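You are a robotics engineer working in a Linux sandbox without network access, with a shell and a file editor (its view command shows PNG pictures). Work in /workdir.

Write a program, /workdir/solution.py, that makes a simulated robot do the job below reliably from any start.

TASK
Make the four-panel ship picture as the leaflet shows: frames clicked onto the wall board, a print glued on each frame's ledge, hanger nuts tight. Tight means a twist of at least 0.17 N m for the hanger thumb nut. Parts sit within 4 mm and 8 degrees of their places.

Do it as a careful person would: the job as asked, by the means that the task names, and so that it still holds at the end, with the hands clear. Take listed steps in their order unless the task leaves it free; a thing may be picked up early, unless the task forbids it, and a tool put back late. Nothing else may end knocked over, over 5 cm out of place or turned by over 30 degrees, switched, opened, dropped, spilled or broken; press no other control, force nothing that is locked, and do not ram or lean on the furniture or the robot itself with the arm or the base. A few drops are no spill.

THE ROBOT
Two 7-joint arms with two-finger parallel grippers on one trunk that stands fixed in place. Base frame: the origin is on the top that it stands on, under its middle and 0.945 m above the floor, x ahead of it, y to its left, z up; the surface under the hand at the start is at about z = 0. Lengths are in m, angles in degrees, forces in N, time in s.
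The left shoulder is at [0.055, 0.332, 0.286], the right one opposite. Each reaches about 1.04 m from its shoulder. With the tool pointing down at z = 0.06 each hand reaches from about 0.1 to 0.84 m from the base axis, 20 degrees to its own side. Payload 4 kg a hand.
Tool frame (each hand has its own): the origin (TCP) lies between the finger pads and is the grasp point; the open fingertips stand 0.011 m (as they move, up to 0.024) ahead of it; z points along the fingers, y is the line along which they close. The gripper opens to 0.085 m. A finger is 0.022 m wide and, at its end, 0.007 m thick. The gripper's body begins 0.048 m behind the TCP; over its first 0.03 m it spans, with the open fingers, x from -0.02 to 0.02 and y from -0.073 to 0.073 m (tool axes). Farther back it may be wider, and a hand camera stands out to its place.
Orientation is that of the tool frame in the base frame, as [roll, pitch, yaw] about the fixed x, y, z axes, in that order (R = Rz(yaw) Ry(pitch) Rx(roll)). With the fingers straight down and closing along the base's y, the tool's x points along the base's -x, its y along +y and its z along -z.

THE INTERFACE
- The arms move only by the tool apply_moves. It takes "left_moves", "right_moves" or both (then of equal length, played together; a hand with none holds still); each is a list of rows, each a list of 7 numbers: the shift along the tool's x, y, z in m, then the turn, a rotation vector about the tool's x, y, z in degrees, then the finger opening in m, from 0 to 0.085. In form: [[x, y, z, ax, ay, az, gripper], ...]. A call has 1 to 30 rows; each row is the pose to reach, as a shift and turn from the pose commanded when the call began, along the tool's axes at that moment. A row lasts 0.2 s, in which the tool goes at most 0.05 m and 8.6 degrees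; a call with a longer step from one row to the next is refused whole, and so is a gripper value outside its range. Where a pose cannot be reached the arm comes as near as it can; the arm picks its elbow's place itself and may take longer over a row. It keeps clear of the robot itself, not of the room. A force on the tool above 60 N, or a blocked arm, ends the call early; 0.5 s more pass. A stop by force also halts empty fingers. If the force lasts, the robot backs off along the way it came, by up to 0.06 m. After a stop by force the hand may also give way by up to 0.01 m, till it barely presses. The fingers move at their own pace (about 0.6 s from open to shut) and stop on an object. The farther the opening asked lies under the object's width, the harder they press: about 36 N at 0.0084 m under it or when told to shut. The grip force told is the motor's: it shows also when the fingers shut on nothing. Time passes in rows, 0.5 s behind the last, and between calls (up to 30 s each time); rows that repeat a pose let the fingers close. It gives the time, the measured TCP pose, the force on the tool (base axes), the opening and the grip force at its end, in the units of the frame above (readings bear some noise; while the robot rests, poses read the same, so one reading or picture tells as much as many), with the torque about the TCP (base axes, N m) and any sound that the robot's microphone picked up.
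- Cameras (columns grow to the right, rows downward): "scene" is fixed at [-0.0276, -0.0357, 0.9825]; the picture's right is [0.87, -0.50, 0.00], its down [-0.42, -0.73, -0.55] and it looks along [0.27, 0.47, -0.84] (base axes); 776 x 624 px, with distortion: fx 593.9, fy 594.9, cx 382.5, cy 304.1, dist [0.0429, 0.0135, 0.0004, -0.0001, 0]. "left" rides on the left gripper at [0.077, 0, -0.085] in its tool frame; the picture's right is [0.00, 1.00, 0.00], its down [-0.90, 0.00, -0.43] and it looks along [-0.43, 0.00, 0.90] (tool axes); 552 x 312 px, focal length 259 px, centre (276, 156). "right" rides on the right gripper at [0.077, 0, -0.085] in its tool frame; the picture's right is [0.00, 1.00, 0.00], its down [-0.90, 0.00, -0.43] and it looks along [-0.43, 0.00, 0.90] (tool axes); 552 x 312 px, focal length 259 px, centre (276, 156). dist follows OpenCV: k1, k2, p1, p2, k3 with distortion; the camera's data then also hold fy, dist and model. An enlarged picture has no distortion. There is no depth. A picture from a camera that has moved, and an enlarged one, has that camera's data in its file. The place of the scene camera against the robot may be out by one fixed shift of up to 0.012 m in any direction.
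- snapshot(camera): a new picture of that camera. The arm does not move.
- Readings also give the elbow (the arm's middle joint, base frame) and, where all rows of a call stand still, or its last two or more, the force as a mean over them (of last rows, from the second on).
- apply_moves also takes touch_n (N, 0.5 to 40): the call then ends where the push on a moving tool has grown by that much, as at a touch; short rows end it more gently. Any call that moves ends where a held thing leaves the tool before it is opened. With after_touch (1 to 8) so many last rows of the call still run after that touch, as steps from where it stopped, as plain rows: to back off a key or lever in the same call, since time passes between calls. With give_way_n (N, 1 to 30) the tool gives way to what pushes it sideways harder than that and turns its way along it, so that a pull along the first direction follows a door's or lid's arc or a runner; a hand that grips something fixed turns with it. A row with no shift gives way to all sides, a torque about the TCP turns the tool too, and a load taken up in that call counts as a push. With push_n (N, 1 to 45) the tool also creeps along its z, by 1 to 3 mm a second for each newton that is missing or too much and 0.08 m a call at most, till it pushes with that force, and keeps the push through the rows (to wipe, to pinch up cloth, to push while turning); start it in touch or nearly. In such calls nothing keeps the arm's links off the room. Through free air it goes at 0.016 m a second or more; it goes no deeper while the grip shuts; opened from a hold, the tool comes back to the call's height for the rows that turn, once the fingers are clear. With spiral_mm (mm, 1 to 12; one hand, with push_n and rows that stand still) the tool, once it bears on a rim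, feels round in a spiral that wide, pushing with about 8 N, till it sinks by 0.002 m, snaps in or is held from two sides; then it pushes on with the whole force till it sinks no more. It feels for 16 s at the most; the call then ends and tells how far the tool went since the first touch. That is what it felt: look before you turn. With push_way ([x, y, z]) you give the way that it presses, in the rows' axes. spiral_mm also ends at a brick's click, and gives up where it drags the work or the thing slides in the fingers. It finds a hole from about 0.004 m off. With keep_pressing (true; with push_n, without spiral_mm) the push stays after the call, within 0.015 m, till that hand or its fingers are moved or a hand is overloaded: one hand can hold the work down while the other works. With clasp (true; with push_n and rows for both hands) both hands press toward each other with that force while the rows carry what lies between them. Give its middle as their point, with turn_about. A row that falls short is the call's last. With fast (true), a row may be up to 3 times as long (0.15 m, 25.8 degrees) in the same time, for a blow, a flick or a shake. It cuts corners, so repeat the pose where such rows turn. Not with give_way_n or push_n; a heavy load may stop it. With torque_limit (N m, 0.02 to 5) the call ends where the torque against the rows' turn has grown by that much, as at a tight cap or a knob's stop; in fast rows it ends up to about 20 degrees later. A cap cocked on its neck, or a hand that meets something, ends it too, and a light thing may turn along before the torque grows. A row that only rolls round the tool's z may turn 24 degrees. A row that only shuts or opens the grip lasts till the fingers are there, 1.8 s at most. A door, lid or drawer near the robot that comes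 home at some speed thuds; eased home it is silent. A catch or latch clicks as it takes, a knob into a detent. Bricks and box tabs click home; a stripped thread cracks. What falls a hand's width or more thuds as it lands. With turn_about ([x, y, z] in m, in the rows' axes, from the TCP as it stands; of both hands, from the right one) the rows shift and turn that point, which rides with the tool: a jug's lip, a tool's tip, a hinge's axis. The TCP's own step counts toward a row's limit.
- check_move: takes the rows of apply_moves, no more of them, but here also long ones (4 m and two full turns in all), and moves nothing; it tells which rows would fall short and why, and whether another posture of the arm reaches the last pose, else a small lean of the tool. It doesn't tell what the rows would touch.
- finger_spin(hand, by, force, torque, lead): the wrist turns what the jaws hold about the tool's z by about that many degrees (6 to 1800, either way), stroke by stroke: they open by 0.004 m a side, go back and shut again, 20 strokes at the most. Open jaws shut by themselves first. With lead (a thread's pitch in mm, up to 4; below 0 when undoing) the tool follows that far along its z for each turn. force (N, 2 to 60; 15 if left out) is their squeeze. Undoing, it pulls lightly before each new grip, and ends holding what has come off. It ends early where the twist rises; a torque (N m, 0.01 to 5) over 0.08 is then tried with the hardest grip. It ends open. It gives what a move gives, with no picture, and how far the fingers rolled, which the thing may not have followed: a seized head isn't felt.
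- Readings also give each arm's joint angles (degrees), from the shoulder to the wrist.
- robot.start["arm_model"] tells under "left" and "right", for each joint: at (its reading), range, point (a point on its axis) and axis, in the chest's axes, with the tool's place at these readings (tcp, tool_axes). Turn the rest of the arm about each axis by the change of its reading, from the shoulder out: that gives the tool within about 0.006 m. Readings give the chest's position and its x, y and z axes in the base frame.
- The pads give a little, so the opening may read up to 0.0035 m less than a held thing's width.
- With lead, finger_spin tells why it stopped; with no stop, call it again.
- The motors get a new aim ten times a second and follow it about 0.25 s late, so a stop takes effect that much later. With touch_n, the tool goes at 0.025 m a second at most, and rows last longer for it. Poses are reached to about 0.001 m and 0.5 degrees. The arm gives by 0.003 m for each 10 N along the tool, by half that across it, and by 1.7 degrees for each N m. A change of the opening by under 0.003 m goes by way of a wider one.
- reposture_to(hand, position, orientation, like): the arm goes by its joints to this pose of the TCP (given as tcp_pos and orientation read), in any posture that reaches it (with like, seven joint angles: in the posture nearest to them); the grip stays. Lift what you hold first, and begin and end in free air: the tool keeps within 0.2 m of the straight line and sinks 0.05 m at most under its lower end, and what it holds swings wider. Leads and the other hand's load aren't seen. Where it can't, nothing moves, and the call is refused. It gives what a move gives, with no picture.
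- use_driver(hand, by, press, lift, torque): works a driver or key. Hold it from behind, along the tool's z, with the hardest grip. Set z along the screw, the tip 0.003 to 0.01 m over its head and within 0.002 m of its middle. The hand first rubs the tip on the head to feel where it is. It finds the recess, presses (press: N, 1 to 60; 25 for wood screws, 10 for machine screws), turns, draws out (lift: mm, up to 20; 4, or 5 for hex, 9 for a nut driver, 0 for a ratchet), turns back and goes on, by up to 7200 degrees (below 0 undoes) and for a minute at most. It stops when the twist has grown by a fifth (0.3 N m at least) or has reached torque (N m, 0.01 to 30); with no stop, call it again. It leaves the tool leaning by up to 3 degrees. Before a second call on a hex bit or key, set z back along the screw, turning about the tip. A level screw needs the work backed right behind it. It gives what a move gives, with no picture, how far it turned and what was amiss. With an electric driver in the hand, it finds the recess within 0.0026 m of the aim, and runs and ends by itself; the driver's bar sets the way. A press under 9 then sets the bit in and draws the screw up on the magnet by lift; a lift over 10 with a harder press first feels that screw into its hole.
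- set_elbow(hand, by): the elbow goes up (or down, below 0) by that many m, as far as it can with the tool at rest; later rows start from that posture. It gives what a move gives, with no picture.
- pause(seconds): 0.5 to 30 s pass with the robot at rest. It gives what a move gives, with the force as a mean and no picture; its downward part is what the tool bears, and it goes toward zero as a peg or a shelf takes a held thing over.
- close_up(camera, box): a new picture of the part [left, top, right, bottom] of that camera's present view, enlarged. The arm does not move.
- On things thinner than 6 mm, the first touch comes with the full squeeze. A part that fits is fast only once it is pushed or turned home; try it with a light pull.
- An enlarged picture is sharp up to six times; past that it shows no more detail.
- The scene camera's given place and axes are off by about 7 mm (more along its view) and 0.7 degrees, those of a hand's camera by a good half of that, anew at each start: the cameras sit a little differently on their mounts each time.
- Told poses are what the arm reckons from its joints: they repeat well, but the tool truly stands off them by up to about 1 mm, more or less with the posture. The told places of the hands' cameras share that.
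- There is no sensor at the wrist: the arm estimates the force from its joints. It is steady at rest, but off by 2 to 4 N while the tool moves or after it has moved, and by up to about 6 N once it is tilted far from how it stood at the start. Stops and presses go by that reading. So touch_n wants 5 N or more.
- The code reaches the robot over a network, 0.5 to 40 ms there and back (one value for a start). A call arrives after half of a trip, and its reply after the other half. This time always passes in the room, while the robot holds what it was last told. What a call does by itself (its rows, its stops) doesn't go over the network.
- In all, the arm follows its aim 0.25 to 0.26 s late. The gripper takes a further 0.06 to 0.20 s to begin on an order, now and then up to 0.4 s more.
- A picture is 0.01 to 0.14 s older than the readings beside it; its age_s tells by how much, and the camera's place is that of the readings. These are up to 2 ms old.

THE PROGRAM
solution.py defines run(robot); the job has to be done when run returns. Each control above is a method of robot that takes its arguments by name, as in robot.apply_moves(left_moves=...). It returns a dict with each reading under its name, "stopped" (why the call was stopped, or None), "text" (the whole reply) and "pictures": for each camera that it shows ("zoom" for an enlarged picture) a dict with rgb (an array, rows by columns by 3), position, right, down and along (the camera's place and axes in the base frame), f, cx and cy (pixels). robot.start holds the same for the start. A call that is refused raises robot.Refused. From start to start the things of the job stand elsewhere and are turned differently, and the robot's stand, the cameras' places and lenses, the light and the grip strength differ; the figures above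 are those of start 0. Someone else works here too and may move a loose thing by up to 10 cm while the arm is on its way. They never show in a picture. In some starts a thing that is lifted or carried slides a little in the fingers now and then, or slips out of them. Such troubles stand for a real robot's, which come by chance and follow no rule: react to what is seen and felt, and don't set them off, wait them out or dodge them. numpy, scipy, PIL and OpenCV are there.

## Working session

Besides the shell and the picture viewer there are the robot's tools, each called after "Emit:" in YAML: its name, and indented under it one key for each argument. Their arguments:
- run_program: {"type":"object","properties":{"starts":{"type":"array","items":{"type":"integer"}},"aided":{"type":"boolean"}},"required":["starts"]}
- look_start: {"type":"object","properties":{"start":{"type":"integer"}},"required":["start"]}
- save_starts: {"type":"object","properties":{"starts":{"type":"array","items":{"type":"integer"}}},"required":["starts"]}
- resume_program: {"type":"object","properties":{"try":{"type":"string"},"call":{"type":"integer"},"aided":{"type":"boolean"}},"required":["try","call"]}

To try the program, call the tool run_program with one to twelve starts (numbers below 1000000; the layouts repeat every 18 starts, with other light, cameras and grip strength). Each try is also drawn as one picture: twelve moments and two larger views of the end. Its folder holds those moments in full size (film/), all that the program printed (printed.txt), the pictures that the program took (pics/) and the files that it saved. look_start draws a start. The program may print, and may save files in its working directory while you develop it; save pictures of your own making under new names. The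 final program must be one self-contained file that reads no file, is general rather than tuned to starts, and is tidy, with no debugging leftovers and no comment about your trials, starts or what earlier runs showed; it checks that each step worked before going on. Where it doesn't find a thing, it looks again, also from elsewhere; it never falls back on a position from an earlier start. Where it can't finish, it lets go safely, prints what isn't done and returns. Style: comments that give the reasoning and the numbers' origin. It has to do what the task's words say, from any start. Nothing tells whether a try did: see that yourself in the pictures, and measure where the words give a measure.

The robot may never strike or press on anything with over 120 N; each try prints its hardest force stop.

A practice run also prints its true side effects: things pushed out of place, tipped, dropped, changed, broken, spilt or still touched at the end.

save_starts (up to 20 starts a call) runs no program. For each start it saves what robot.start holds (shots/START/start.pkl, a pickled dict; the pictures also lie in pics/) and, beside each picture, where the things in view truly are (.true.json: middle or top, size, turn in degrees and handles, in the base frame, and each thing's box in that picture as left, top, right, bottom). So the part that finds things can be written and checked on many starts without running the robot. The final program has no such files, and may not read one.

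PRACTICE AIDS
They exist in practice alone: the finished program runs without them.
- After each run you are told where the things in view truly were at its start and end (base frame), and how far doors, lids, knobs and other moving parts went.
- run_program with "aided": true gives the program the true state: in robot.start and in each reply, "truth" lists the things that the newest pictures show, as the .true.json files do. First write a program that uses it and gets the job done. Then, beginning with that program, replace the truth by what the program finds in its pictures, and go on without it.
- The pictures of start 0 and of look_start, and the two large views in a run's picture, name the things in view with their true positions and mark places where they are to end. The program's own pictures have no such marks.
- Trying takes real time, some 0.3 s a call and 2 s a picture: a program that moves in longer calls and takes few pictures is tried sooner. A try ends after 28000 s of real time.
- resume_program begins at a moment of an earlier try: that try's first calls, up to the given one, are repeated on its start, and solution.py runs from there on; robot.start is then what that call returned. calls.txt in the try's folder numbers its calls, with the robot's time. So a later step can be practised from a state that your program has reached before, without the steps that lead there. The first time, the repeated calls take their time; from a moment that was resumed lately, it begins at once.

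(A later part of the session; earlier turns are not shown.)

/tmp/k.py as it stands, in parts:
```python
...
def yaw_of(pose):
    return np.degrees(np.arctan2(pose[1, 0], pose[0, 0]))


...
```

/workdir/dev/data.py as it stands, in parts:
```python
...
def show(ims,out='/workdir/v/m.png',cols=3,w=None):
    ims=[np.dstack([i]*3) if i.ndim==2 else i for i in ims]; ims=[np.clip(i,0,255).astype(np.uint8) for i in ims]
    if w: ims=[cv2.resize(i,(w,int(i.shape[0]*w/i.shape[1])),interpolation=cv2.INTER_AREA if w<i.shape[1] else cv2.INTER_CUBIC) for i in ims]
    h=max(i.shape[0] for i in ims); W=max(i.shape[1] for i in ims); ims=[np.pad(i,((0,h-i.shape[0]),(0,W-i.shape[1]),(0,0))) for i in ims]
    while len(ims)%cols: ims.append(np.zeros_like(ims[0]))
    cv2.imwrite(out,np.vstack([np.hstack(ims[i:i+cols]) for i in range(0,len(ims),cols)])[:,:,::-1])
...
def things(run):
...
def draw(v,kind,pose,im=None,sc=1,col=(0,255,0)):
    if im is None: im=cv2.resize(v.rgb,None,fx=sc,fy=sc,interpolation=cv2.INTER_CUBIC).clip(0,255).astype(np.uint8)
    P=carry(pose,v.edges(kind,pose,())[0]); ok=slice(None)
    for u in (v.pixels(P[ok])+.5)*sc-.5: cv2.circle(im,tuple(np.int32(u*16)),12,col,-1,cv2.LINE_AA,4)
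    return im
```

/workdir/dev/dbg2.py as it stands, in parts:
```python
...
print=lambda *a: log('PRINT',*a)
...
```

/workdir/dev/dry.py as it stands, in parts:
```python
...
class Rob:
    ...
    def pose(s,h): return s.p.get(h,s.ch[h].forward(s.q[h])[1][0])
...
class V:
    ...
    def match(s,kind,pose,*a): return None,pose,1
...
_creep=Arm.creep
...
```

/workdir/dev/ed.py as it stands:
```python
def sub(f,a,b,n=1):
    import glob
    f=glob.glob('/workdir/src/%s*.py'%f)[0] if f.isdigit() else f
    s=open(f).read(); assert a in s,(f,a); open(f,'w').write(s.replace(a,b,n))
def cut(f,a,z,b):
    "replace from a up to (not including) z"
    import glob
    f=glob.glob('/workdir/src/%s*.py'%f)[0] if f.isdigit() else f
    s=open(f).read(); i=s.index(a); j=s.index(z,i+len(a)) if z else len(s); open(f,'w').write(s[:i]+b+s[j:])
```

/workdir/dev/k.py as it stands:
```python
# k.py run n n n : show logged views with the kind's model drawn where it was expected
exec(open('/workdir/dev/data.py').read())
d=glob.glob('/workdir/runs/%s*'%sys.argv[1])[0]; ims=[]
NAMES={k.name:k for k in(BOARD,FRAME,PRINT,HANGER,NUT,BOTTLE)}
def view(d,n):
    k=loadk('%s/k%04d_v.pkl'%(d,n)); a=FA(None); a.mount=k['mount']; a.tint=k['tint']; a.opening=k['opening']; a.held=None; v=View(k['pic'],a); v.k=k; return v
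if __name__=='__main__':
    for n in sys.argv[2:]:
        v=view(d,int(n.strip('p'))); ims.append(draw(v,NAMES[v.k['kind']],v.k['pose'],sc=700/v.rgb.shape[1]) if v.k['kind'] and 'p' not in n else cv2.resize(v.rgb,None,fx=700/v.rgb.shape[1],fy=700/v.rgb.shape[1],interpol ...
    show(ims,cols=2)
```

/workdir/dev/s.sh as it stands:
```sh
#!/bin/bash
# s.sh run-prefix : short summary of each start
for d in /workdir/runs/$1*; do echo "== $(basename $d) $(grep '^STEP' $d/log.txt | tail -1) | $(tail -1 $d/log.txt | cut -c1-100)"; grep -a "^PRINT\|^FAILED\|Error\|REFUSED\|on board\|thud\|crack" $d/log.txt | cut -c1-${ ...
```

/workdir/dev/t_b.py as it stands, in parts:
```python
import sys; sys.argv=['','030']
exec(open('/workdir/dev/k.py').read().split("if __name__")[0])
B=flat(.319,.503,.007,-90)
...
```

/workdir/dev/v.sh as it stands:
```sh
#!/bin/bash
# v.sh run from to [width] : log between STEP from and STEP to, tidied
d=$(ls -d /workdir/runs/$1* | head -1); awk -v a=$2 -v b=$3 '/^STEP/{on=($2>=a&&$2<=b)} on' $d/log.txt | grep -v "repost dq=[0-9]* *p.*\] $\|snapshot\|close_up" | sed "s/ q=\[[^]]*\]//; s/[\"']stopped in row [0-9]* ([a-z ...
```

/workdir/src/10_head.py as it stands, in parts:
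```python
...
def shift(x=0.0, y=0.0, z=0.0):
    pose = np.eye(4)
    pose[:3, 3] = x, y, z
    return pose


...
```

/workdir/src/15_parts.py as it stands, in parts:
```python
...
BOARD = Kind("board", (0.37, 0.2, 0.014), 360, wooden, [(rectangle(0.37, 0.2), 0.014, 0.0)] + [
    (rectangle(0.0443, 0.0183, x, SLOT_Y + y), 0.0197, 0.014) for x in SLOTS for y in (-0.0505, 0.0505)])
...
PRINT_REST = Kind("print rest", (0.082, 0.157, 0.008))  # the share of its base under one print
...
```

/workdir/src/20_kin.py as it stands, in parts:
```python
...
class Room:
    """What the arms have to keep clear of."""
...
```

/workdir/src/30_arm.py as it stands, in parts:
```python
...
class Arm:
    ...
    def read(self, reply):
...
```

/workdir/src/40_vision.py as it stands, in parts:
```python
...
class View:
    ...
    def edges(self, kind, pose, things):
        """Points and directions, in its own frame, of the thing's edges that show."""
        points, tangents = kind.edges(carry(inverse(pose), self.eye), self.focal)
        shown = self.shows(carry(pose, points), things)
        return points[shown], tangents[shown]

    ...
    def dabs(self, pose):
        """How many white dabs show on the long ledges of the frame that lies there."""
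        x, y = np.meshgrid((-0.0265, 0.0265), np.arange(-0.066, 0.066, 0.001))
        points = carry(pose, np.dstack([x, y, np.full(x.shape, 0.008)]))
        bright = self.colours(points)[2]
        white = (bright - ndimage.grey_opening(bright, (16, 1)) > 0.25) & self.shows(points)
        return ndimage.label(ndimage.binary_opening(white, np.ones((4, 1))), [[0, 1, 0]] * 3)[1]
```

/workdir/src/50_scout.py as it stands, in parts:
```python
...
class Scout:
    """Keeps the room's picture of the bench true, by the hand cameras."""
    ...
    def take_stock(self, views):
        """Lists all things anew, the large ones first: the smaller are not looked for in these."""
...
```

```bash
cd /workdir; cat dev/dry.py
```

```text
# kinematic dry run of the job, no vision:  dry.py layouts [seed]
exec(open('/workdir/dev/data.py').read())
import inspect,traceback,multiprocessing as mp
class Rob:
    class Refused(Exception): pass
    def __init__(s,n):
        s.start=Fake(n).start; s.ch={h:Chain(s.start,h) for h in('left','right')}
        s.q={h:np.array(s.start[h+'_joint angles'],float) for h in s.ch}; s.w={h:.085 for h in s.ch}; s.t=0; s.p={}; s.turned=0; s.tw=0; s.out=[]
    def pose(s,h): return s.p.get(h,s.ch[h].forward(s.q[h])[1][0])
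    def reply(s,stopped=None):
        r=dict(text='heard: snap',stopped=stopped)
        for h in s.ch:
            p=s.pose(h); r.update({h+'_tcp_pos':p[:3,3],h+'_orientation':Rotation.from_matrix(p[:3,:3]).as_euler('xyz',degrees=True),h+'_joint angles':s.q[h],h+'_gripper_width':s.w[h],h+'_grip_force':0,h+'_ft_torque':[0,0,s.tw]})
        return r
    def reposture_to(s,hand,position,orientation,like): s.t+=1.5+np.abs(s.q[hand]-like).max()/25; s.q[hand]=np.array(like); s.p.pop(hand,0); return s.reply()
    def apply_moves(s,**k):
        h='left' if 'left_moves' in k else 'right'; rows=k[h+'_moves']; p0=s.pose(h); assert len(rows)<=30; prev=np.eye(4)
        for r in rows:
            m=pose_of(r[:3],Rotation.from_rotvec(r[3:6],degrees=True).as_matrix()); d=inverse(prev)@m; prev=m
            assert norm(d[:3,3])<.05 and norm(rotvec_of(d))<8.6,('long row',d)
            q=s.ch[h].solve(p0@m,s.q[h][2],np.sign(s.q[h][5]))
            if not s.ch[h].slack(q)>-.5: s.out.append('  UNREACH %s %s %s'%(h,np.round(q),[f.function for f in inspect.stack()[2:6]]))
            if np.isfinite(q).all(): s.q[h]=q
        s.p[h]=p0@m; s.w[h]=rows[-1][6]; s.t+=.5+.2*len(rows); s.tw=s.tw+.1 if s.w[h]==0 else 0
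        if 'torque_limit' in k:
            s.turned+=norm(rows[-1][3:6])
            if s.turned>2160: s.turned=0; return s.reply('torque')
        return s.reply()
class V:
    def __init__(s,arm): s.tool=arm.pose
    def match(s,kind,pose,*a): return None,pose,1
    def motif(s,pose): return V.name,pose
Arm.picture=lambda s,*a: V(s)
Arm.holds=lambda s,g: True
adjust=lambda m,p,f: p
Scout.seek=lambda s,t: setattr(t,'doubtful',False)
_creep=Arm.creep
def creep(s,pose,force=None):
    f=inspect.stack()[1].function
    if f in('offer','feel','dab') and force: pose=shift(z=.006)@pose
    if f=='set_down': pose=shift(z=.01)@pose
    return _creep(s,pose,6)
Arm.creep=creep
EXTRA=json.load(open('/workdir/dev/extra.json'))
def layout(n):
    T=lay.truth(n)
    for u in EXTRA.get(str(n),[]):
        if not any(u['name']==t['name'] and norm(np.subtract(u['centre'],t['centre']))<.02 for t in T): T.append(u)
    return T
def one(a):
    n,seed=a; rob=Rob(n); rob.start={**rob.start,**rob.reply()}; job=Job(rob); out=rob.out; rng=np.random.default_rng(seed*100+n)
    def survey(s):
        for t in layout(n):
            if t['name'] in KIND:
                k=KIND[t['name']]; p=tpose(t)
                if k is BOARD: p[2,3]=.007
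                if k is HANGER_REST: p=p@turn('z',90)
                s.room.things.append(Thing(k,p,t['name'] if k is PRINT else None))
                if k is PRINT: s.room.things.append(Thing(PRINT_REST,p@shift(z=-.0165)))
            if 'ship' in t['name']: s.room.leaflet=flat(t['centre'][0]-.0965,t['centre'][1],0,t['yaw']+90)
        s.board=s.choose(BOARD); b=s.board.pose; s.scout.middle=b[1,3]
        if s.room.leaflet is None: s.room.leaflet=flat(max(carry(b,np.c_[rectangle(.37,.2),np.zeros(4)])[:,0])+.02,b[1,3],0,0)
        s.scout.extent=[t.pose for t in s.room.things]
        for k,c in((BOTTLE,1),(NUT,2),(HANGER,2),(FRAME,4)):
            while sum(t.kind is k for t in s.room.things)<c:
                t=Thing(k,None); sp=s.spots(t,shift(.4,b[1,3]+(.3 if k in(FRAME,HANGER) else -.5)))[0]; t.pose=sp[0]; s.room.things.append(t); out.append('  (made up %s at %s)'%(k.name,t.pose[:2,3]))
        if seed:
            for t in s.room.things:
                if t.kind in(BOTTLE,NUT,HANGER,FRAME) and rng.random()<.5:
                    for _ in range(30):
                        d=rng.uniform(-.1,.1,2); p=shift(*d)@t.pose@turn('z',rng.uniform(-30,30)); p[2,3]=t.size[2]/2; pts=carry(p,t.kind.points); pts[:,2]=.005
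                        if norm(d)<.1 and all(to_box(pts,o.pose,o.size).min()>.012 for o in s.room.things if o is not t) and s.room.distance(pts,[t]).min()>.02 and min(norm((pts-a.chain.foot)[:,:2]).min() for a in s.arms)>.06: t.pose=p; break
    job.survey=lambda: survey(job)
    _pick=job.pick
    def pick(t,plan):
        V.name=t.name
        if plan.arm and (plan.cost>25 or not plan.grip.final): out.append('  pick %s at %s by %s cost %.0f tilt %.0f %s'%(t.name,np.round(t.pose[:2,3],2),plan.arm.side,plan.cost,180-tilt_of(plan.pose),'' if plan.grip.final else 'nonfinal'))
        return _pick(t,plan)
    job.pick=pick; _sd=job.set_down
    def sd(a,T):
        if a.held.kind is not BOTTLE: out.append('  set down %s %s'%(a.held.name,T[0][:2,3]))
        _sd(a,T)
    job.set_down=sd
    global print; print=lambda *a: out.append('  '+' '.join(map(str,a))); t0=time.process_time(); times=[]
    try:
        for st in job.steps():
            t=rob.t
            if not job.attempt(*st): out.append('  FAILED '+st[0]); break
            if 'tighten' in st[0] or 'glue' in st[0]: times.append(round(rob.t-t))
        job.finish()
    except Exception: out.append(traceback.format_exc())
    return '%d/%d: sim %.0f cpu %.0f %s gluer %s\n'%(n,seed,rob.t,time.process_time()-t0,times,job.gluer and job.gluer.side)+''.join(o+'\n' for o in dict.fromkeys(out))
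if __name__=='__main__':
    cv2.setNumThreads(1)
    with mp.Pool(2) as P:
        for r in P.imap(one,[(n,s) for n in eval(sys.argv[1]) for s in eval(sys.argv[2] if len(sys.argv)>2 else '[0]')]): sys.stdout.write(r)
```

```bash
cd /workdir; python3 - <<'E'
exec(open('dev/ed.py').read())
f='dev/dry.py'
sub(f,"def match(s,kind,pose,*a): return None,pose,1","def match(s,kind,pose,*a,**k): return None,pose,1\n    def dabs(s,p): return 6")
sub(f,"""    if f in('offer','feel','dab') and force: pose=shift(z=.006)@pose
    if f=='set_down': pose=shift(z=.01)@pose
""","""    if f in('offer','feel') and force: pose=shift(z=.006)@pose
    if f=='set_down': pose=shift(z=.02)@pose
    if f=='dab': _creep(s,pose@shift(z=-.012)); return .01
""")
E
export OMP_NUM_THREADS=1; timeout 500 python3 dev/dry.py "range(0,18,3)" "[0]" 2>&1 | tail -22 | cut -c1-200
```

```text
  pick glue bottle at [0.38 0.02] by right cost 26 tilt 60 
  pick hanger at [0.16 0.42] by left cost 27 tilt 24 nonfinal
  set down hanger [0.18 0.58]
6/0: sim 961 cpu 13 [157, 40, 169, 210] gluer left
  pick glue bottle at [0.34 0.29] by right cost 27 tilt 60 
  pick rock print at [0.34 0.16] by left cost 26 tilt 0 
  set down bow print [0.12  0.745]
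  pick bow print at [0.12 0.75] by left cost 29 tilt 12 
  pick wave print at [0.17 0.09] by left cost 34 tilt 0 
  pick hanger at [0.24 0.79] by left cost 29 tilt 24 
  pick nut at [0.26 0.3 ] by left cost 69 tilt 48 
9/0: sim 916 cpu 9 [148, 40, 179, 196] gluer left
  (made up glue bottle at [0.4   0.052])
  pick glue bottle at [0.4  0.05] by right cost 27 tilt 60 
  pick nut at [0.19 0.36] by left cost 29 tilt 24 
12/0: sim 993 cpu 13 [144, 46, 170, 247] gluer left
  pick frame at [0.21 0.36] by right cost 31 tilt 0 
  pick nut at [ 0.05 -0.25] by left cost 28 tilt 24 
  pick nut at [ 0.47 -0.6 ] by right cost 33 tilt 12 
15/0: sim 896 cpu 8 [143, 40, 171, 187] gluer left
  pick frame at [0.47 0.99] by left cost 34 tilt 24 
  pick nut at [0.16 0.36] by left cost 45 tilt 36 
```

Emit:
run_program:
  starts: [54,55,56,57,60,65]
  aided: true

```text
start 54: the program ran to its end; ended at 540 s after 296 calls; force stops 0; side effects: none; picture: runs/033_start54/film.png
truly, at the start (base frame, m): wall board middle [0.318, 0.5, 0.015], turned -90.0 degrees; rock print middle [0.482, 0.13, 0.021], turned -92.0 degrees; bow print middle [0.318, 0.135, 0.021], turned -92.0 degrees; stern print middle [0.479, 0.04, 0.021], turned -92.0 degrees; wave print middle [0.315, 0.045, 0.021], turned -92.0 degrees; brass wall hanger middle [0.132, 0.565, 0.002], turned 54.0 degrees; brass wall hanger middle [0.17, 0.741, 0.002], turned -70.0 degrees; small box frame middle [0.228, 0.851, 0.011], turned -123.0 degrees; small box frame middle [0.378, 0.996, 0.011], turned -2.0 degrees; small box frame middle [0.495, 0.797, 0.011], turned -86.0 degrees; small box frame middle [0.504, 0.951, 0.011], turned 4.0 degrees; hanger thumb nut middle [0.134, 0.235, 0.007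], turned -34.0 degrees; hanger thumb nut middle [0.186, 0.298, 0.007], turned 174.0 degrees; print rest middle [0.398, 0.087, 0.009], turned -92.0 degrees; small glue bottle middle [0.381, 0.228, 0.063], turned -95.0 degrees; fourth turn button middle [0.336, -0.137, 0.026], turned to 0.0 degrees (shut 0.0, open 110.0)
truly, at the end (base frame, m): wall board middle [0.318, 0.5, 0.015], turned -90.0 degrees; rock print middle [0.304, 0.634, 0.036], turned -90.0 degrees; bow print middle [0.318, 0.135, 0.021], turned -92.0 degrees; stern print middle [0.479, 0.04, 0.021], turned -92.0 degrees; wave print middle [0.315, 0.045, 0.021], turned -92.0 degrees; brass wall hanger middle [0.132, 0.565, 0.002], turned 54.0 degrees; brass wall hanger middle [0.17, 0.741, 0.002], turned -70.0 degrees; small box frame middle [0.3, 0.633, 0.025], turned -90.0 degrees; small box frame middle [0.3, 0.455, 0.025], turned 90.0 degrees; small box frame middle [0.3, 0.544, 0.025], turned -90.0 degrees; small box frame middle [0.3, 0.366, 0.025], turned 90.0 degrees; hanger thumb nut middle [0.134, 0.235, 0.007], turned -34.0 degrees; hanger thumb nut middle [0.186, 0.298, 0.007], turned 174.0 degrees; hanger rest middle [0.32, 0.732, 0.005], turned 0.0 degrees
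truly, parts that move: fourth turn button turns from 0 (shut) to 110 (open) degrees: 0 at the start, 0 to 0 on the way, 0 at the end; fifth turn button turns from 0 (shut) to 110 (open) degrees: 0 at the start, 0 to 0 on the way, 0 at the end; third turn button turns from 0 (shut) to 110 (open) degrees: 0 at the start, 0 to 0 on the way, 0 at the end; sixth turn button turns from 0 (shut) to 110 (open) degrees: 0 at the start, 0 to 0 on the way, 0 at the end; second turn button turns from 0 (shut) to 110 (open) degrees: 0 at the start, 0 to 0 on the way, 0 at the end

start 55: the program ran to its end; ended at 349 s after 125 calls; force stops 0; side effects: none; picture: runs/033_start55/film.png
truly, at the start (base frame, m): wall board middle [0.309, 0.459, 0.015], turned -89.0 degrees; rock print middle [0.395, 0.125, 0.021], turned -93.0 degrees; bow print middle [0.231, 0.133, 0.021], turned -93.0 degrees; stern print middle [0.39, 0.035, 0.021], turned -93.0 degrees; wave print middle [0.226, 0.044, 0.021], turned -93.0 degrees; brass wall hanger middle [0.069, 0.732, 0.002], turned 105.0 degrees; brass wall hanger middle [0.347, 0.691, 0.012], turned 125.0 degrees; small box frame middle [0.28, 0.767, 0.011], turned -88.0 degrees; small box frame middle [0.182, 0.932, 0.011], turned -27.0 degrees; small box frame middle [0.494, 0.778, 0.011], turned -88.0 degrees; small box frame middle [0.497, 0.914, 0.011], turned -100.0 degrees; hanger thumb nut middle [0.239, 0.216, 0.007], turned -174.0 degrees; hanger thumb nut middle [0.136, 0.243, 0.007], turned -21.0 degrees; print rest middle [0.31, 0.084, 0.009], turned -93.0 degrees; small glue bottle middle [0.375, 0.217, 0.063], turned -88.0 degrees; hanger rest middle [0.32, 0.682, 0.005], turned 0.0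 degrees
truly, at the end (base frame, m): wall board middle [0.309, 0.459, 0.015], turned -89.0 degrees; rock print middle [0.395, 0.125, 0.021], turned -93.0 degrees; bow print middle [0.231, 0.133, 0.021], turned -93.0 degrees; stern print middle [0.39, 0.035, 0.021], turned -93.0 degrees; wave print middle [0.226, 0.044, 0.021], turned -93.0 degrees; brass wall hanger middle [0.069, 0.732, 0.002], turned 105.0 degrees; brass wall hanger middle [0.347, 0.691, 0.012], turned 125.0 degrees; small box frame middle [0.28, 0.767, 0.011], turned -88.0 degrees; small box frame middle [0.494, 0.778, 0.011], turned -88.0 degrees; small box frame middle [0.497, 0.914, 0.011], turned -100.0 degrees; hanger thumb nut middle [0.239, 0.216, 0.007], turned -174.0 degrees; hanger thumb nut middle [0.136, 0.243, 0.007], turned -21.0 degrees; hanger rest middle [0.32, 0.682, 0.005], turned 0.0 degrees
truly, parts that move: sixth turn button turns from 0 (shut) to 110 (open) degrees: 0 at the start, 0 to 0 on the way, 0 at the end

start 56: the program ran to its end; ended at 364 s after 126 calls; force stops 0; side effects: none; picture: runs/033_start56/film.png
truly, at the start (base frame, m): wall board middle [0.32, 0.504, 0.015], turned -90.0 degrees; rock print middle [0.418, 0.19, 0.021], turned -90.0 degrees; bow print middle [0.254, 0.189, 0.021], turned -90.0 degrees; stern print middle [0.419, 0.1, 0.021], turned -90.0 degrees; wave print middle [0.255, 0.099, 0.021], turned -90.0 degrees; brass wall hanger middle [0.149, 0.482, 0.002], turned -67.0 degrees; brass wall hanger middle [0.096, 0.55, 0.002], turned 156.0 degrees; small box frame middle [0.279, 0.84, 0.011], turned -86.0 degrees; small box frame middle [0.354, 1.006, 0.011], turned 179.0 degrees; small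 box frame middle [0.509, 0.813, 0.011], turned -116.0 degrees; small box frame middle [0.499, 0.992, 0.011], turned 136.0 degrees; hanger thumb nut middle [0.153, 0.398, 0.007], turned 135.0 degrees; hanger thumb nut middle [0.141, 0.035, 0.007], turned -109.0 degrees; print rest middle [0.336, 0.144, 0.009], turned -90.0 degrees; fourth turn button middle [0.336, -0.137, 0.026], turned to 0.0 degrees (shut 0.0, open 110.0); small glue bottle middle [0.375, 0.277, 0.063], turned -73.0 degrees
truly, at the end (base frame, m): wall board middle [0.32, 0.504, 0.015], turned -90.0 degrees; rock print middle [0.418, 0.19, 0.021], turned -90.0 degrees; bow print middle [0.254, 0.189, 0.021], turned -90.0 degrees; stern print middle [0.419, 0.1, 0.021], turned -90.0 degrees; wave print middle [0.255, 0.099, 0.021], turned -90.0 degrees; brass wall hanger middle [0.149, 0.482, 0.002], turned -67.0 degrees; small box frame middle [0.279, 0.84, 0.011], turned -86.0 degrees; small box frame middle [0.354, 1.006, 0.011], turned 179.0 degrees; small box frame middle [0.509, 0.813, 0.011], turned -116.0 degrees; small box frame middle [0.499, 0.992, 0.011], turned 136.0 degrees; hanger thumb nut middle [0.153, 0.398, 0.007], turned 135.0 degrees; hanger thumb nut middle [0.141, 0.035, 0.007], turned -109.0 degrees; hanger rest middle [0.32, 0.732, 0.005], turned 0.0 degrees
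truly, parts that move: fourth turn button turns from 0 (shut) to 110 (open) degrees: 0 at the start, 0 to 0 on the way, 0 at the end; second turn button turns from 0 (shut) to 110 (open) degrees: 0 at the start, 0 to 0 on the way, 0 at the end; sixth turn button turns from 0 (shut) to 110 (open) degrees: 0 at the start, 0 to 0 on the way, 0 at the end

start 57: the program ran to its end; ended at 575 s after 335 calls; force stops 0; side effects: none; picture: runs/033_start57/film.png
truly, at the start (base frame, m): wall board middle [0.318, 0.5, 0.015], turned -90.0 degrees; rock print middle [0.457, 0.175, 0.021], turned -90.0 degrees; bow print middle [0.293, 0.175, 0.021], turned -90.0 degrees; stern print middle [0.457, 0.085, 0.021], turned -90.0 degrees; wave print middle [0.293, 0.085, 0.021], turned -90.0 degrees; brass wall hanger middle [0.165, 0.423, 0.002], turned 51.0 degrees; brass wall hanger middle [0.104, 0.593, 0.002], turned 149.0 degrees; small box frame middle [0.264, 0.807, 0.011], turned -87.0 degrees; small box frame middle [0.306, 0.961, 0.011], turned 26.0 degrees; small box frame middle [0.507, 0.838, 0.011], turned -86.0 degrees; small box frame middle [0.488, 1.007, 0.011], turned 15.0 degrees; hanger thumb nut middle [0.34, -0.017, 0.007], turned 88.0 degrees; hanger thumb nut middle [0.427, 0.263, 0.007], turned 22.0 degrees; print rest middle [0.375, 0.13, 0.009], turned -90.0 degrees; fourth turn button middle [0.336, -0.137, 0.026], turned to 0.0 degrees (shut 0.0, open 110.0); fifth turn button middle [0.415, -0.137, 0.026], turned to 0.0 degrees (shut 0.0, open 110.0)
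truly, at the end (base frame, m): wall board middle [0.319, 0.499, 0.015], turned -90.0 degrees; rock print middle [0.299, 0.632, 0.034], turned -90.0 degrees; bow print middle [0.305, 0.542, 0.039], turned -89.0 degrees; stern print middle [0.457, 0.085, 0.021], turned -90.0 degrees; wave print middle [0.293, 0.085, 0.021], turned -90.0 degrees; brass wall hanger middle [0.165, 0.423, 0.002], turned 51.0 degrees; brass wall hanger middle [0.104, 0.593, 0.002], turned 149.0 degrees; small box frame middle [0.3, 0.633, 0.025], turned -90.0 degrees; small box frame middle [0.301, 0.455, 0.025], turned 90.0 degrees; small box frame middle [0.3, 0.544, 0.025], turned -90.0 degrees; small box frame middle [0.301, 0.366, 0.025], turned 90.0 degrees; hanger thumb nut middle [0.34, -0.017, 0.007], turned 88.0 degrees; hanger thumb nut middle [0.427, 0.263, 0.007], turned 22.0 degrees; hanger rest middle [0.32, 0.732, 0.005], turned 0.0 degrees
truly, parts that move: fourth turn button turns from 0 (shut) to 110 (open) degrees: 0 at the start, 0 to 0 on the way, 0 at the end; fifth turn button turns from 0 (shut) to 110 (open) degrees: 0 at the start, 0 to 0 on the way, 0 at the end; second turn button turns from 0 (shut) to 110 (open) degrees: 0 at the start, 0 to 0 on the way, 0 at the end; first turn button turns from 0 (shut) to 110 (open) degrees: 0 at the start, 0 to 0 on the way, 0 at the end; sixth turn button turns from 0 (shut) to 110 (open) degrees: 0 at the start, 0 to 0 on the way, 0 at the end; third turn button turns from 0 (shut) to 110 (open) degrees: 0 at the start, 0 to 0 on the way, 0 at the end

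start 60: the program ran to its end; ended at 563 s after 310 calls; force stops 0; side effects: none; picture: runs/033_start60/film.png
truly, at the start (base frame, m): wall board middle [0.18, 0.545, 0.015], turned -180.0 degrees; rock print middle [0.34, 0.162, 0.021], turned -95.0 degrees; bow print middle [0.176, 0.176, 0.021], turned -95.0 degrees; stern print middle [0.332, 0.072, 0.021], turned -95.0 degrees; wave print middle [0.169, 0.086, 0.021], turned -95.0 degrees; brass wall hanger middle [0.176, 0.692, 0.012], turned 99.0 degrees; brass wall hanger middle [0.238, 0.786, 0.002], turned -102.0 degrees; small box frame middle [0.097, 0.794, 0.011], turned -92.0 degrees; small box frame middle [0.182, 0.967, 0.011], turned -173.0 degrees; small box frame middle [0.438, 0.826, 0.011], turned -84.0 degrees; small box frame middle [0.326, 0.986, 0.011], turned 154.0 degrees; hanger thumb nut middle [0.209, 0.382, 0.007], turned 50.0 degrees; hanger thumb nut middle [0.259, 0.295, 0.007], turned -168.0 degrees; ship picture leaflet middle [0.486, 0.466, 0.133], turned -88.0 degrees; fifth turn button middle [0.365, -0.137, 0.026], turned to 0.0 degrees (shut 0.0, open 110.0); fourth turn button middle [0.286, -0.137, 0.026], turned to 0.0 degrees (shut 0.0, open 110.0)
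truly, at the end (base frame, m): wall board middle [0.181, 0.546, 0.015], turned -180.0 degrees; rock print middle [0.314, 0.567, 0.036], turned -179.0 degrees; bow print middle [0.176, 0.176, 0.021], turned -95.0 degrees; stern print middle [0.332, 0.072, 0.021], turned -95.0 degrees; wave print middle [0.169, 0.086, 0.021], turned -95.0 degrees; brass wall hanger middle [0.176, 0.692, 0.012], turned 99.0 degrees; brass wall hanger middle [0.238, 0.786, 0.002], turned -102.0 degrees; small box frame middle [0.314, 0.565, 0.025], turned -180.0 degrees; small box frame middle [0.136, 0.564, 0.025], turned 0.0 degrees; small box frame middle [0.225, 0.564, 0.025], turned -179.0 degrees; small box frame middle [0.047, 0.563, 0.025], turned 0.0 degrees; hanger thumb nut middle [0.209, 0.382, 0.007], turned 50.0 degrees; hanger thumb nut middle [0.259, 0.295, 0.007], turned -168.0 degrees; hanger rest middle [0.243, 0.71, 0.005], turned 11.0 degrees; ship picture leaflet middle [0.486, 0.466, 0.133], turned -88.0 degrees
truly, parts that move: fifth turn button turns from 0 (shut) to 110 (open) degrees: 0 at the start, 0 to 0 on the way, 0 at the end; fourth turn button turns from 0 (shut) to 110 (open) degrees: 0 at the start, 0 to 0 on the way, 0 at the end; second turn button turns from 0 (shut) to 110 (open) degrees: 0 at the start, 0 to 0 on the way, 0 at the end; first turn button turns from 0 (shut) to 110 (open) degrees: 0 at the start, 0 to 0 on the way, 0 at the end; sixth turn button turns from 0 (shut) to 110 (open) degrees: 0 at the start, 0 to 0 on the way, 0 at the end; third turn button turns from 0 (shut) to 110 (open) degrees: 0 at the start, 0 to 0 on the way, 0 at the end

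start 65: the program ran to its end; ended at 357 s after 125 calls; force stops 0; side effects: none; picture: runs/033_start65/film.png
truly, at the start (base frame, m): wall board middle [0.222, 0.515, 0.015], turned 1.0 degrees; rock print middle [0.429, 0.165, 0.021], turned -91.0 degrees; bow print middle [0.265, 0.168, 0.021], turned -91.0 degrees; stern print middle [0.427, 0.075, 0.021], turned -91.0 degrees; wave print middle [0.263, 0.078, 0.021], turned -91.0 degrees; brass wall hanger middle [0.224, 0.731, 0.008], turned -77.0 degrees; brass wall hanger middle [0.182, 0.673, 0.002], turned 114.0 degrees; small box frame middle [0.241, 0.814, 0.011], turned 77.0 degrees; small box frame middle [0.242, 0.98, 0.011], turned 103.0 degrees; small box frame middle [0.452, 0.819, 0.011], turned -97.0 degrees; small box frame middle [0.486, 0.982, 0.011], turned 40.0 degrees; hanger thumb nut middle [0.362, 0.34, 0.007], turned -137.0 degrees; hanger thumb nut middle [0.361, -0.053, 0.007], turned -164.0 degrees; print rest middle [0.346, 0.122, 0.009], turned -91.0 degrees; fourth turn button middle [0.336, -0.137, 0.026], turned to 0.0 degrees (shut 0.0, open 110.0); fifth turn button middle [0.415, -0.137, 0.026], turned to 0.0 degrees (shut 0.0, open 110.0)
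truly, at the end (base frame, m): wall board middle [0.222, 0.515, 0.015], turned 1.0 degrees; rock print middle [0.429, 0.165, 0.021], turned -91.0 degrees; bow print middle [0.265, 0.168, 0.021], turned -91.0 degrees; stern print middle [0.427, 0.075, 0.021], turned -91.0 degrees; wave print middle [0.263, 0.078, 0.021], turned -91.0 degrees; brass wall hanger middle [0.224, 0.731, 0.008], turned -77.0 degrees; brass wall hanger middle [0.182, 0.673, 0.002], turned 114.0 degrees; small box frame middle [0.241, 0.814, 0.011], turned 77.0 degrees; small box frame middle [0.242, 0.98, 0.011], turned 103.0 degrees; small box frame middle [0.452, 0.819, 0.011], turned -97.0 degrees; small box frame middle [0.486, 0.982, 0.011], turned 40.0 degrees; hanger thumb nut middle [0.362, 0.34, 0.007], turned -137.0 degrees; hanger thumb nut middle [0.361, -0.053, 0.007], turned -164.0 degrees; hanger rest middle [0.32, 0.732, 0.005], turned 0.0 degrees
truly, parts that move: fourth turn button turns from 0 (shut) to 110 (open) degrees: 0 at the start, 0 to 0 on the way, 0 at the end; fifth turn button turns from 0 (shut) to 110 (open) degrees: 0 at the start, 0 to 0 on the way, 0 at the end; second turn button turns from 0 (shut) to 110 (open) degrees: 0 at the start, 0 to 0 on the way, 0 at the end; first turn button turns from 0 (shut) to 110 (open) degrees: 0 at the start, 0 to 0 on the way, 0 at the end
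```

```bash
cd /workdir; dev/s.sh 033 200 | uniq -c; dev/v.sh 033_start54 7 8 | head -40
```

```text
      1 == 033_start54 STEP 8 press the rock print call 261 t 490 | END 8 21
      1 PRINT press the rock print: the rock print lies 2.6 mm high
      1 PRINT press the rock print: the rock print lies 2.4 mm high
      2 PRINT press the rock print: the rock print lies 2.6 mm high
      1 PRINT press the rock print: the rock print lies 2.4 mm high
      1 FAILED
      1     ~on board: [('rock', -134, -14, 36, 0, 2), ('box', -133, -18, 25, 0, 0), ('box', 45, -18, 25, -180, 0), ('box', -44, -18, 25, 0, 0), ('box', 134, -18, 25, -180, 0)]
      1 == 033_start55 STEP 0 look the bench over call 0 t 0 | END 0 21
      5 PRINT look the bench over: the left camera could not be calibrated
      1 FAILED
      1     ~on board: []
      1 == 033_start56 STEP 0 look the bench over call 0 t 0 | END 0 21
      5 PRINT look the bench over: the left camera could not be calibrated
      1 FAILED
      1     ~on board: []
      1 == 033_start57 STEP 10 press the bow print call 295 t 523 | END 10 21
      3    REFUSED reposture_to it found no way there; nothing moved
      2 PRINT press the bow print: the bow print lies 4.9 mm high
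      1 PRINT press the bow print: the bow print lies 4.8 mm high
      1 PRINT press the bow print: the bow print lies 4.9 mm high
      1 PRINT press the bow print: the bow print lies 4.8 mm high
      1 FAILED
      1     ~on board: [('rock', -133, -20, 34, 0, 0), ('bow', -43, -14, 39, 1, 0), ('box', -134, -19, 25, 0, 0), ('box', 44, -18, 25, -180, 0), ('box', -45, -19, 25, 0, 0), ('box', 133, -18, 25, -180, 0)]
      1 == 033_start60 STEP 8 press the rock print call 272 t 511 | END 8 21
      1    REFUSED reposture_to it found no way there; nothing moved
      1 PRINT press the rock print: the rock print lies 2.7 mm high
      4 PRINT press the rock print: the rock print lies 2.9 mm high
      1 FAILED
      1     ~on board: [('rock', -133, -21, 36, 1, 2), ('box', -133, -19, 25, 0, 0), ('box', 45, -18, 25, -180, 0), ('box', -44, -18, 25, 1, 0), ('box', 134, -17, 25, -180, 0)]
      1 == 033_start65 STEP 0 look the bench over call 0 t 0 | END 0 21
      5 PRINT look the bench over: the left camera could not be calibrated
      1 FAILED
      1     ~on board: []
STEP 7 lay the rock print call 239 t 455
    ~pick rock print at [0.481,0.13,0.02] left cost 19 tilt 0 final True
  #242 l t=462 1r[0,0,0,0,0,0,70.0]  p=[155.7,589.8,368.3] f=[-2.4,-0.1,0.2] w=70.8 gf=0.1 
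  #245 l t=470 1r[0.1,-0.2,0,0,0,0,70.0]  p=[481.2,129.8,110.4] f=[-1.6,1.5,-1.3] w=70.8 gf=0.1 
    ~pick print n=90 share=1.00 d=[0.1,0.6,-0.6] r=[0.1,2.2,-0.2] | vs truth [0,0.2,-1.1] yaw 0.1 tilt 2/0
  #247 l t=470 2r[0.9,0,50.0,0,0,0.1,70.0]  p=[482.2,129.8,60.0] f=[-0.9,1.5,0.9] w=70.8 gf=0.1 
    ~pick print n=90 share=0.98 d=[-0.3,0.7,-0.2] r=[0,-1.0,0.0] | vs truth [1.0,0.5,-0.7] yaw 0.2 tilt 1/0
  #249 l t=473 8r[0.4,-0.1,30.0,0,0,0,70.0] T6 p=[482.4,129.7,30.0] f=[-1.6,0.7,1.2] w=70.8 gf=0.1 
  #250 l t=474 1r[0,0,0,0,0,0,54.0]  p=[482.3,129.7,30.0] f=[-1.5,0.8,1.0] w=58.0 gf=17.0 
  #251 l t=475 3r[0,0,-60.0,0,0,0,54.0]  p=[481.9,130.2,89.7] f=[-0.9,1.2,-1.3] w=58.0 gf=16.7 
    ~see_board board n=76 share=0.89 d=[-0.4,0.6,0.0] r=[0,0,-0.2] | vs truth [0.3,0.5,-8.0] yaw -0.2 tilt 0/0
    ~see_board board n=77 share=0.90 d=[-0.1,0,0.0] r=[0,0,0.0] | vs truth [0.4,0.6,-8.0] yaw -0.2 tilt 0/0
    ~see_load print n=58 share=0.90 d=[-0.4,-4.2,0.1] r=[-0.1,-1.4,0.0] | vs truth [-3.2,0.9,0.2] yaw 0.2 tilt 1/1
    ~see_load print n=71 share=0.83 d=[-0.3,-19.3,0.1] r=[0,-0.7,0.0] | vs truth [-18.3,0.8,0.2] yaw 0.2 tilt 1/1
    ~see_load print n=71 share=0.86 d=[-0.1,0.1,0.0] r=[0,-0.7,-0.0] | vs truth [-18.2,0.8,0.3] yaw 0.2 tilt 1/1
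  #258 l t=486 11r[5.0,-0.4,40.1,0,0,0.2,54.0] T6 p=[304.8,633.6,62.3] f=[-0.9,1.1,0.2] w=58.0 gf=17.0 
    ~true_up ([0.2,0.2,-0.9],[-0.1,-0.2,0.2]) -> ([0.2,0.2,-0.9],[-0.1,-0.2,0.2])
  #259 l t=488 4r[0,0,14.0,0,0,0,54.0] T6 p=[305.0,634.0,55.7] f=[-1.3,0.8,1.2] w=58.0 gf=16.6 [TOUCH
  #260 l t=489 1r[0,0,0,0,0,0,63.0]  p=[304.5,633.5,55.4] f=[-0.9,1.1,0.2] w=62.8 gf=0.0 
  #261 l t=490 3r[0,0,-80.0,0,0,0,63.0]  p=[304.4,633.2,135.8] f=[-1.5,1.6,-1.1] w=62.8 gf=0.1 
STEP 8 press the rock print call 261 t 490
  #263 l t=492 2r[-0.3,-0.2,48.0,0,0,0,36.0]  p=[300.7,633.9,70.8] f=[-1.3,0.4,0.3] w=36.0 gf=0.0 
  #264 l t=493 5r[0,0,18.0,0,0,0,36.0] T6 p=[300.2,633.6,61.9] f=[-0.8,1.5,0.7] w=36.0 gf=0.1 [TOUCH
    ~feel high 2.6
  #265 l t=496 11r[0,0,0,0,0,0,36.0] {'push_n': 10,'push_way': [0,1.224646799147353e-16,1.0]} p=[300.2,633.9,61.7] f=[-2.8,-0.4,9.4] w=36.4 gf=1.5 
  #266 l t=497 3r[0.2,0.1,-60.0,0,0,0,36.0]  p=[300.5,633.8,117.9] f=[-1.0,1.8,-0.6] w=36.0 gf=0.1 
PRINT press the rock print: the rock print lies 2.6 mm high
  #267 l t=498 4r[0,0,0,0,0,0,36.0]  p=[300.5,633.8,117.5] f=[-1.2,1.5,-0.5] w=36.0 gf=0.1 
  #268 r t=500 4r[0,0,0,0,0,0,70.0]  p=[155.7,-588.6,368.8] f=[-0.6,0.6,0.0] w=70.4 gf=0.1 
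  #269 l t=501 2r[0.2,0.1,50.4,0.1,-0.2,0,36.0]  p=[300.5,633.5,66.7] f=[-1.5,1.7,0.1] w=36.0 gf=0.1 
  #270 l t=502 5r[0,0,18.0,0,0,0,36.0] T6 p=[300.5,633.3,61.7] f=[-1.6,0.9,1.3] w=36.0 gf=0.1 [TOUCH
    ~feel high 2.4
  #271 l t=505 11r[0,0,0,0,0,0,36.0] {'push_n': 10,'push_way': [0,1.224646799147353e-16,1.0]} p=[300.5,633.5,61.5] f=[-3.1,-0.6,9.5] w=36.0 gf=0.7 
  #272 l t=506 3r[0.2,0,-60.0,0,0,0,36.0]  p=[301.2,633.0,117.7] f=[-2.2,2.0,0.0] w=36.0 gf=0.1 
PRINT press the rock print: the rock print lies 2.4 mm high
  #273 l t=507 4r[0,0,0,0,0,0,36.0]  p=[301.1,633.0,117.3] f=[-1.8,1.4,0.1] w=36.0 gf=0.0 
  #274 r t=508 4r[0,0,0,0,0,0,70.0]  p=[155.7,-588.6,368.8] f=[0.0,0.3,-0.8] w=70.4 gf=0.0 
  #275 l t=510 2r[-0.1,-0.2,50.2,0,-0.2,0,36.0]  p=[301.1,633.5,66.5] f=[-1.4,1.1,-0.7] w=36.0 gf=0.2 
  #276 l t=511 5r[0,0,18.0,0,0,0,36.0] T6 p=[300.7,633.4,61.9] f=[-2.1,0.7,-0.1] w=36.0 gf=0.0 [TOUCH
    ~feel high 2.6
```

```bash
cd /workdir; ls runs/033_start54/k02[45]*; python3 dev/k.py 033_start54 255p 257 246 ; cp v/m.png v/m1.png; grep -a -v "repost" runs/033_start55/log.txt | head -30 | cut -c1-150; ls runs/033_start55/k* | head -14
```

```text
runs/033_start54/k0246_v.pkl
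runs/033_start54/k0248_v.pkl
runs/033_start54/k0255_v.pkl
runs/033_start54/k0256_v.pkl
runs/033_start54/k0257_v.pkl
STEP 0 look the bench over call 0 t 0
  #4 snapshot left
  #6 snapshot left
  #8 snapshot left
  #10 snapshot left
  #12 snapshot left
  #15 snapshot left
  #17 snapshot left
  #19 snapshot left
  #22 snapshot left
  #24 snapshot left
PRINT look the bench over: the left camera could not be calibrated
  #25 l t=72 apply_ 4r[0.0, 0.0, 0.0, 0.0, 0.0, 0.0, 85.0]  p=[336.3, 466.3, 115.1] f=[-0.5, -1.1, -1.8] w=85.1 gf=0.0 q=[-26, 18, 1, 127, 0, 34, -154
  #26 r t=73 apply_ 4r[0.0, 0.0, 0.0, 0.0, 0.0, -0.0, 85.0]  p=[156.1, -589.5, 367.8] f=[1.1, -0.7, 0.5] w=85.1 gf=0.1 q=[-64, -5, 5, 100, 0, 85, 70] 
  #28 snapshot left
  #30 snapshot left
  #32 snapshot left
  #34 snapshot left
  #36 snapshot left
  #39 snapshot left
  #41 snapshot left
  #43 snapshot left
  #46 snapshot left
  #48 snapshot left
PRINT look the bench over: the left camera could not be calibrated
  #49 l t=137 apply_ 4r[0.0, 0.0, 0.0, -0.0, -0.0, 0.0, 85.0]  p=[330.9, 460.9, 114.9] f=[-0.9, -0.1, -2.4] w=85.1 gf=0.1 q=[-25, 18, 1, 128, 0, 34, -
  #50 r t=138 apply_ 4r[0.0, 0.0, 0.0, 0.0, 0.0, -0.0, 85.0]  p=[156.1, -589.4, 367.8] f=[1.3, -0.6, -0.2] w=85.1 gf=0.0 q=[-64, -5, 5, 100, 0, 85, 70
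  #52 snapshot left
  #54 snapshot left
  #56 snapshot left
runs/033_start55/k0004_v.pkl
runs/033_start55/k0006_v.pkl
runs/033_start55/k0008_v.pkl
runs/033_start55/k0010_v.pkl
runs/033_start55/k0012_v.pkl
runs/033_start55/k0015_v.pkl
runs/033_start55/k0017_v.pkl
runs/033_start55/k0019_v.pkl
runs/033_start55/k0022_v.pkl
runs/033_start55/k0024_v.pkl
runs/033_start55/k0028_v.pkl
runs/033_start55/k0030_v.pkl
runs/033_start55/k0032_v.pkl
runs/033_start55/k0034_v.pkl
```

View /workdir/v/m1.png

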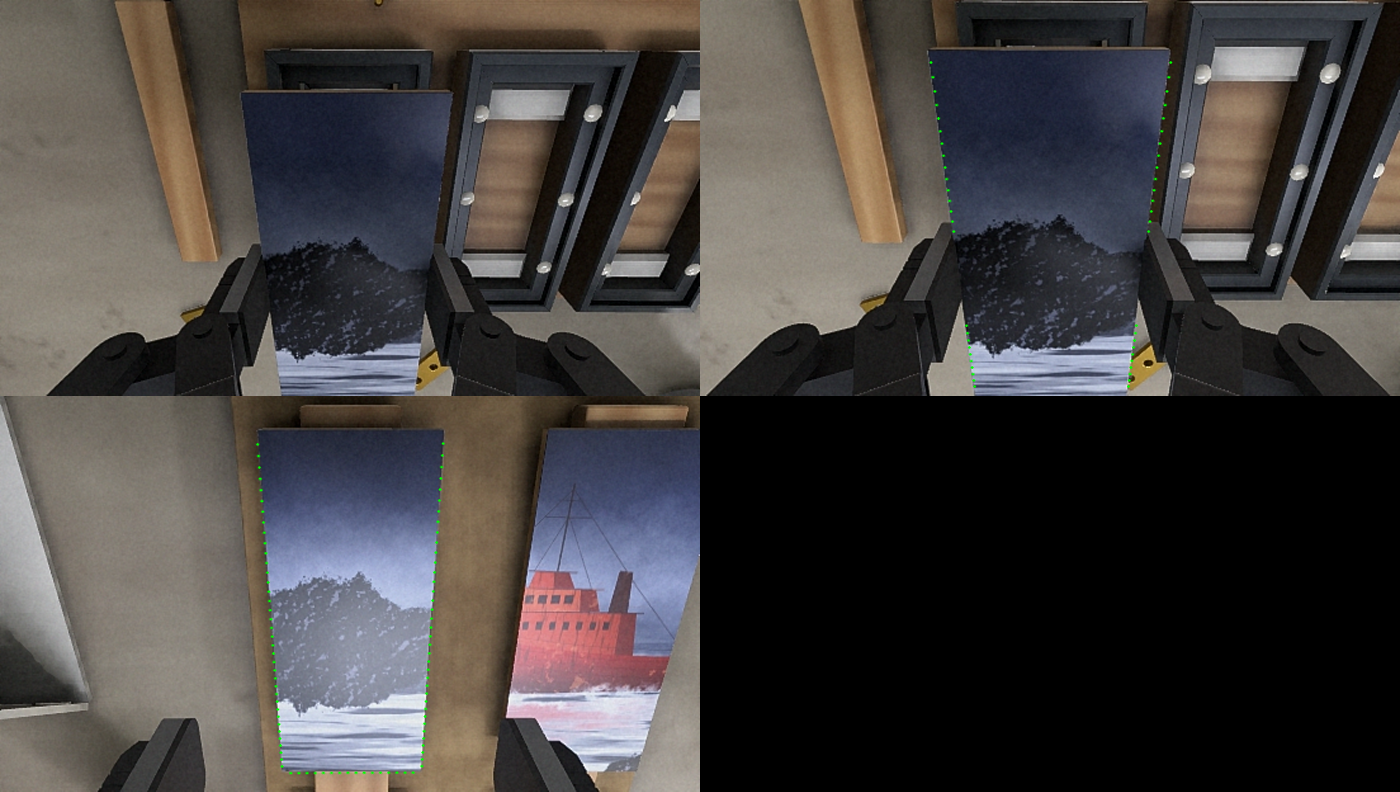

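```bash
cd /workdir; cat > dev/t_c.py <<'E'
import sys; run=sys.argv[1]; sys.argv=['',run]
exec(open('/workdir/dev/k.py').read().split("if __name__")[0])
ns=sorted(int(f[-10:-6]) for f in glob.glob(d+'/k*_v.pkl'))[:10]
vs=[view(d,n) for n in ns]; tint=vs[5].arm.tint
for v in vs: v.arm.tint=tint
room=Room(); room.arms=[]; sc=Scout(room); sc.take_stock(vs[:5])
T=[u for v in vs for u in v.k['truth']]
for t in room.things: 
    if t.kind is not PRINT_REST: print(t.name,np.round(t.pose[:3,3],3),round(yaw_of(t.pose)))
print([(u['centre'],u['yaw']) for u in T if u['name']=='wall board'][:1])
b=room.things[0]; ims=[]
for v in vs[5:]:
    m,p,s=v.match(BOARD,b.pose,.012); print(len(v.edges(BOARD,b.pose,())[0])/len(BOARD.points),s)
    ims.append(draw(v,BOARD,p,sc=1))
ims.append(draw(vs[0],BOARD,b.pose))
show(ims,cols=3)
E
python3 dev/t_c.py 033_start55
```

```text
board [0.312 0.468 0.007] -89
bow print [0.229 0.136 0.02 ] -93
wave print [0.223 0.044 0.02 ] -93
stern print [0.384 0.035 0.02 ] -93
rock print [0.389 0.127 0.02 ] -93
frame [0.191 0.938 0.011] 153
frame [0.499 0.915 0.011] 80
frame [0.286 0.771 0.011] 92
frame [0.495 0.778 0.011] 92
glue bottle [0.37  0.219 0.062] 0
hanger [0.352 0.692 0.002] 124
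hanger [0.076 0.733 0.002] 105
nut [0.244 0.222 0.007] 7
nut [0.135 0.241 0.007] 8
hanger rest [0.324 0.683 0.005] 90
[([0.309, 0.459, 0.015], -89.0)]
0.4818181818181818 0.9282407407407407
0.3522727272727273 0.7557755775577558
0.15795454545454546 0.64
0.2988636363636364 0.767175572519084
0.30454545454545456 0.627906976744186
```

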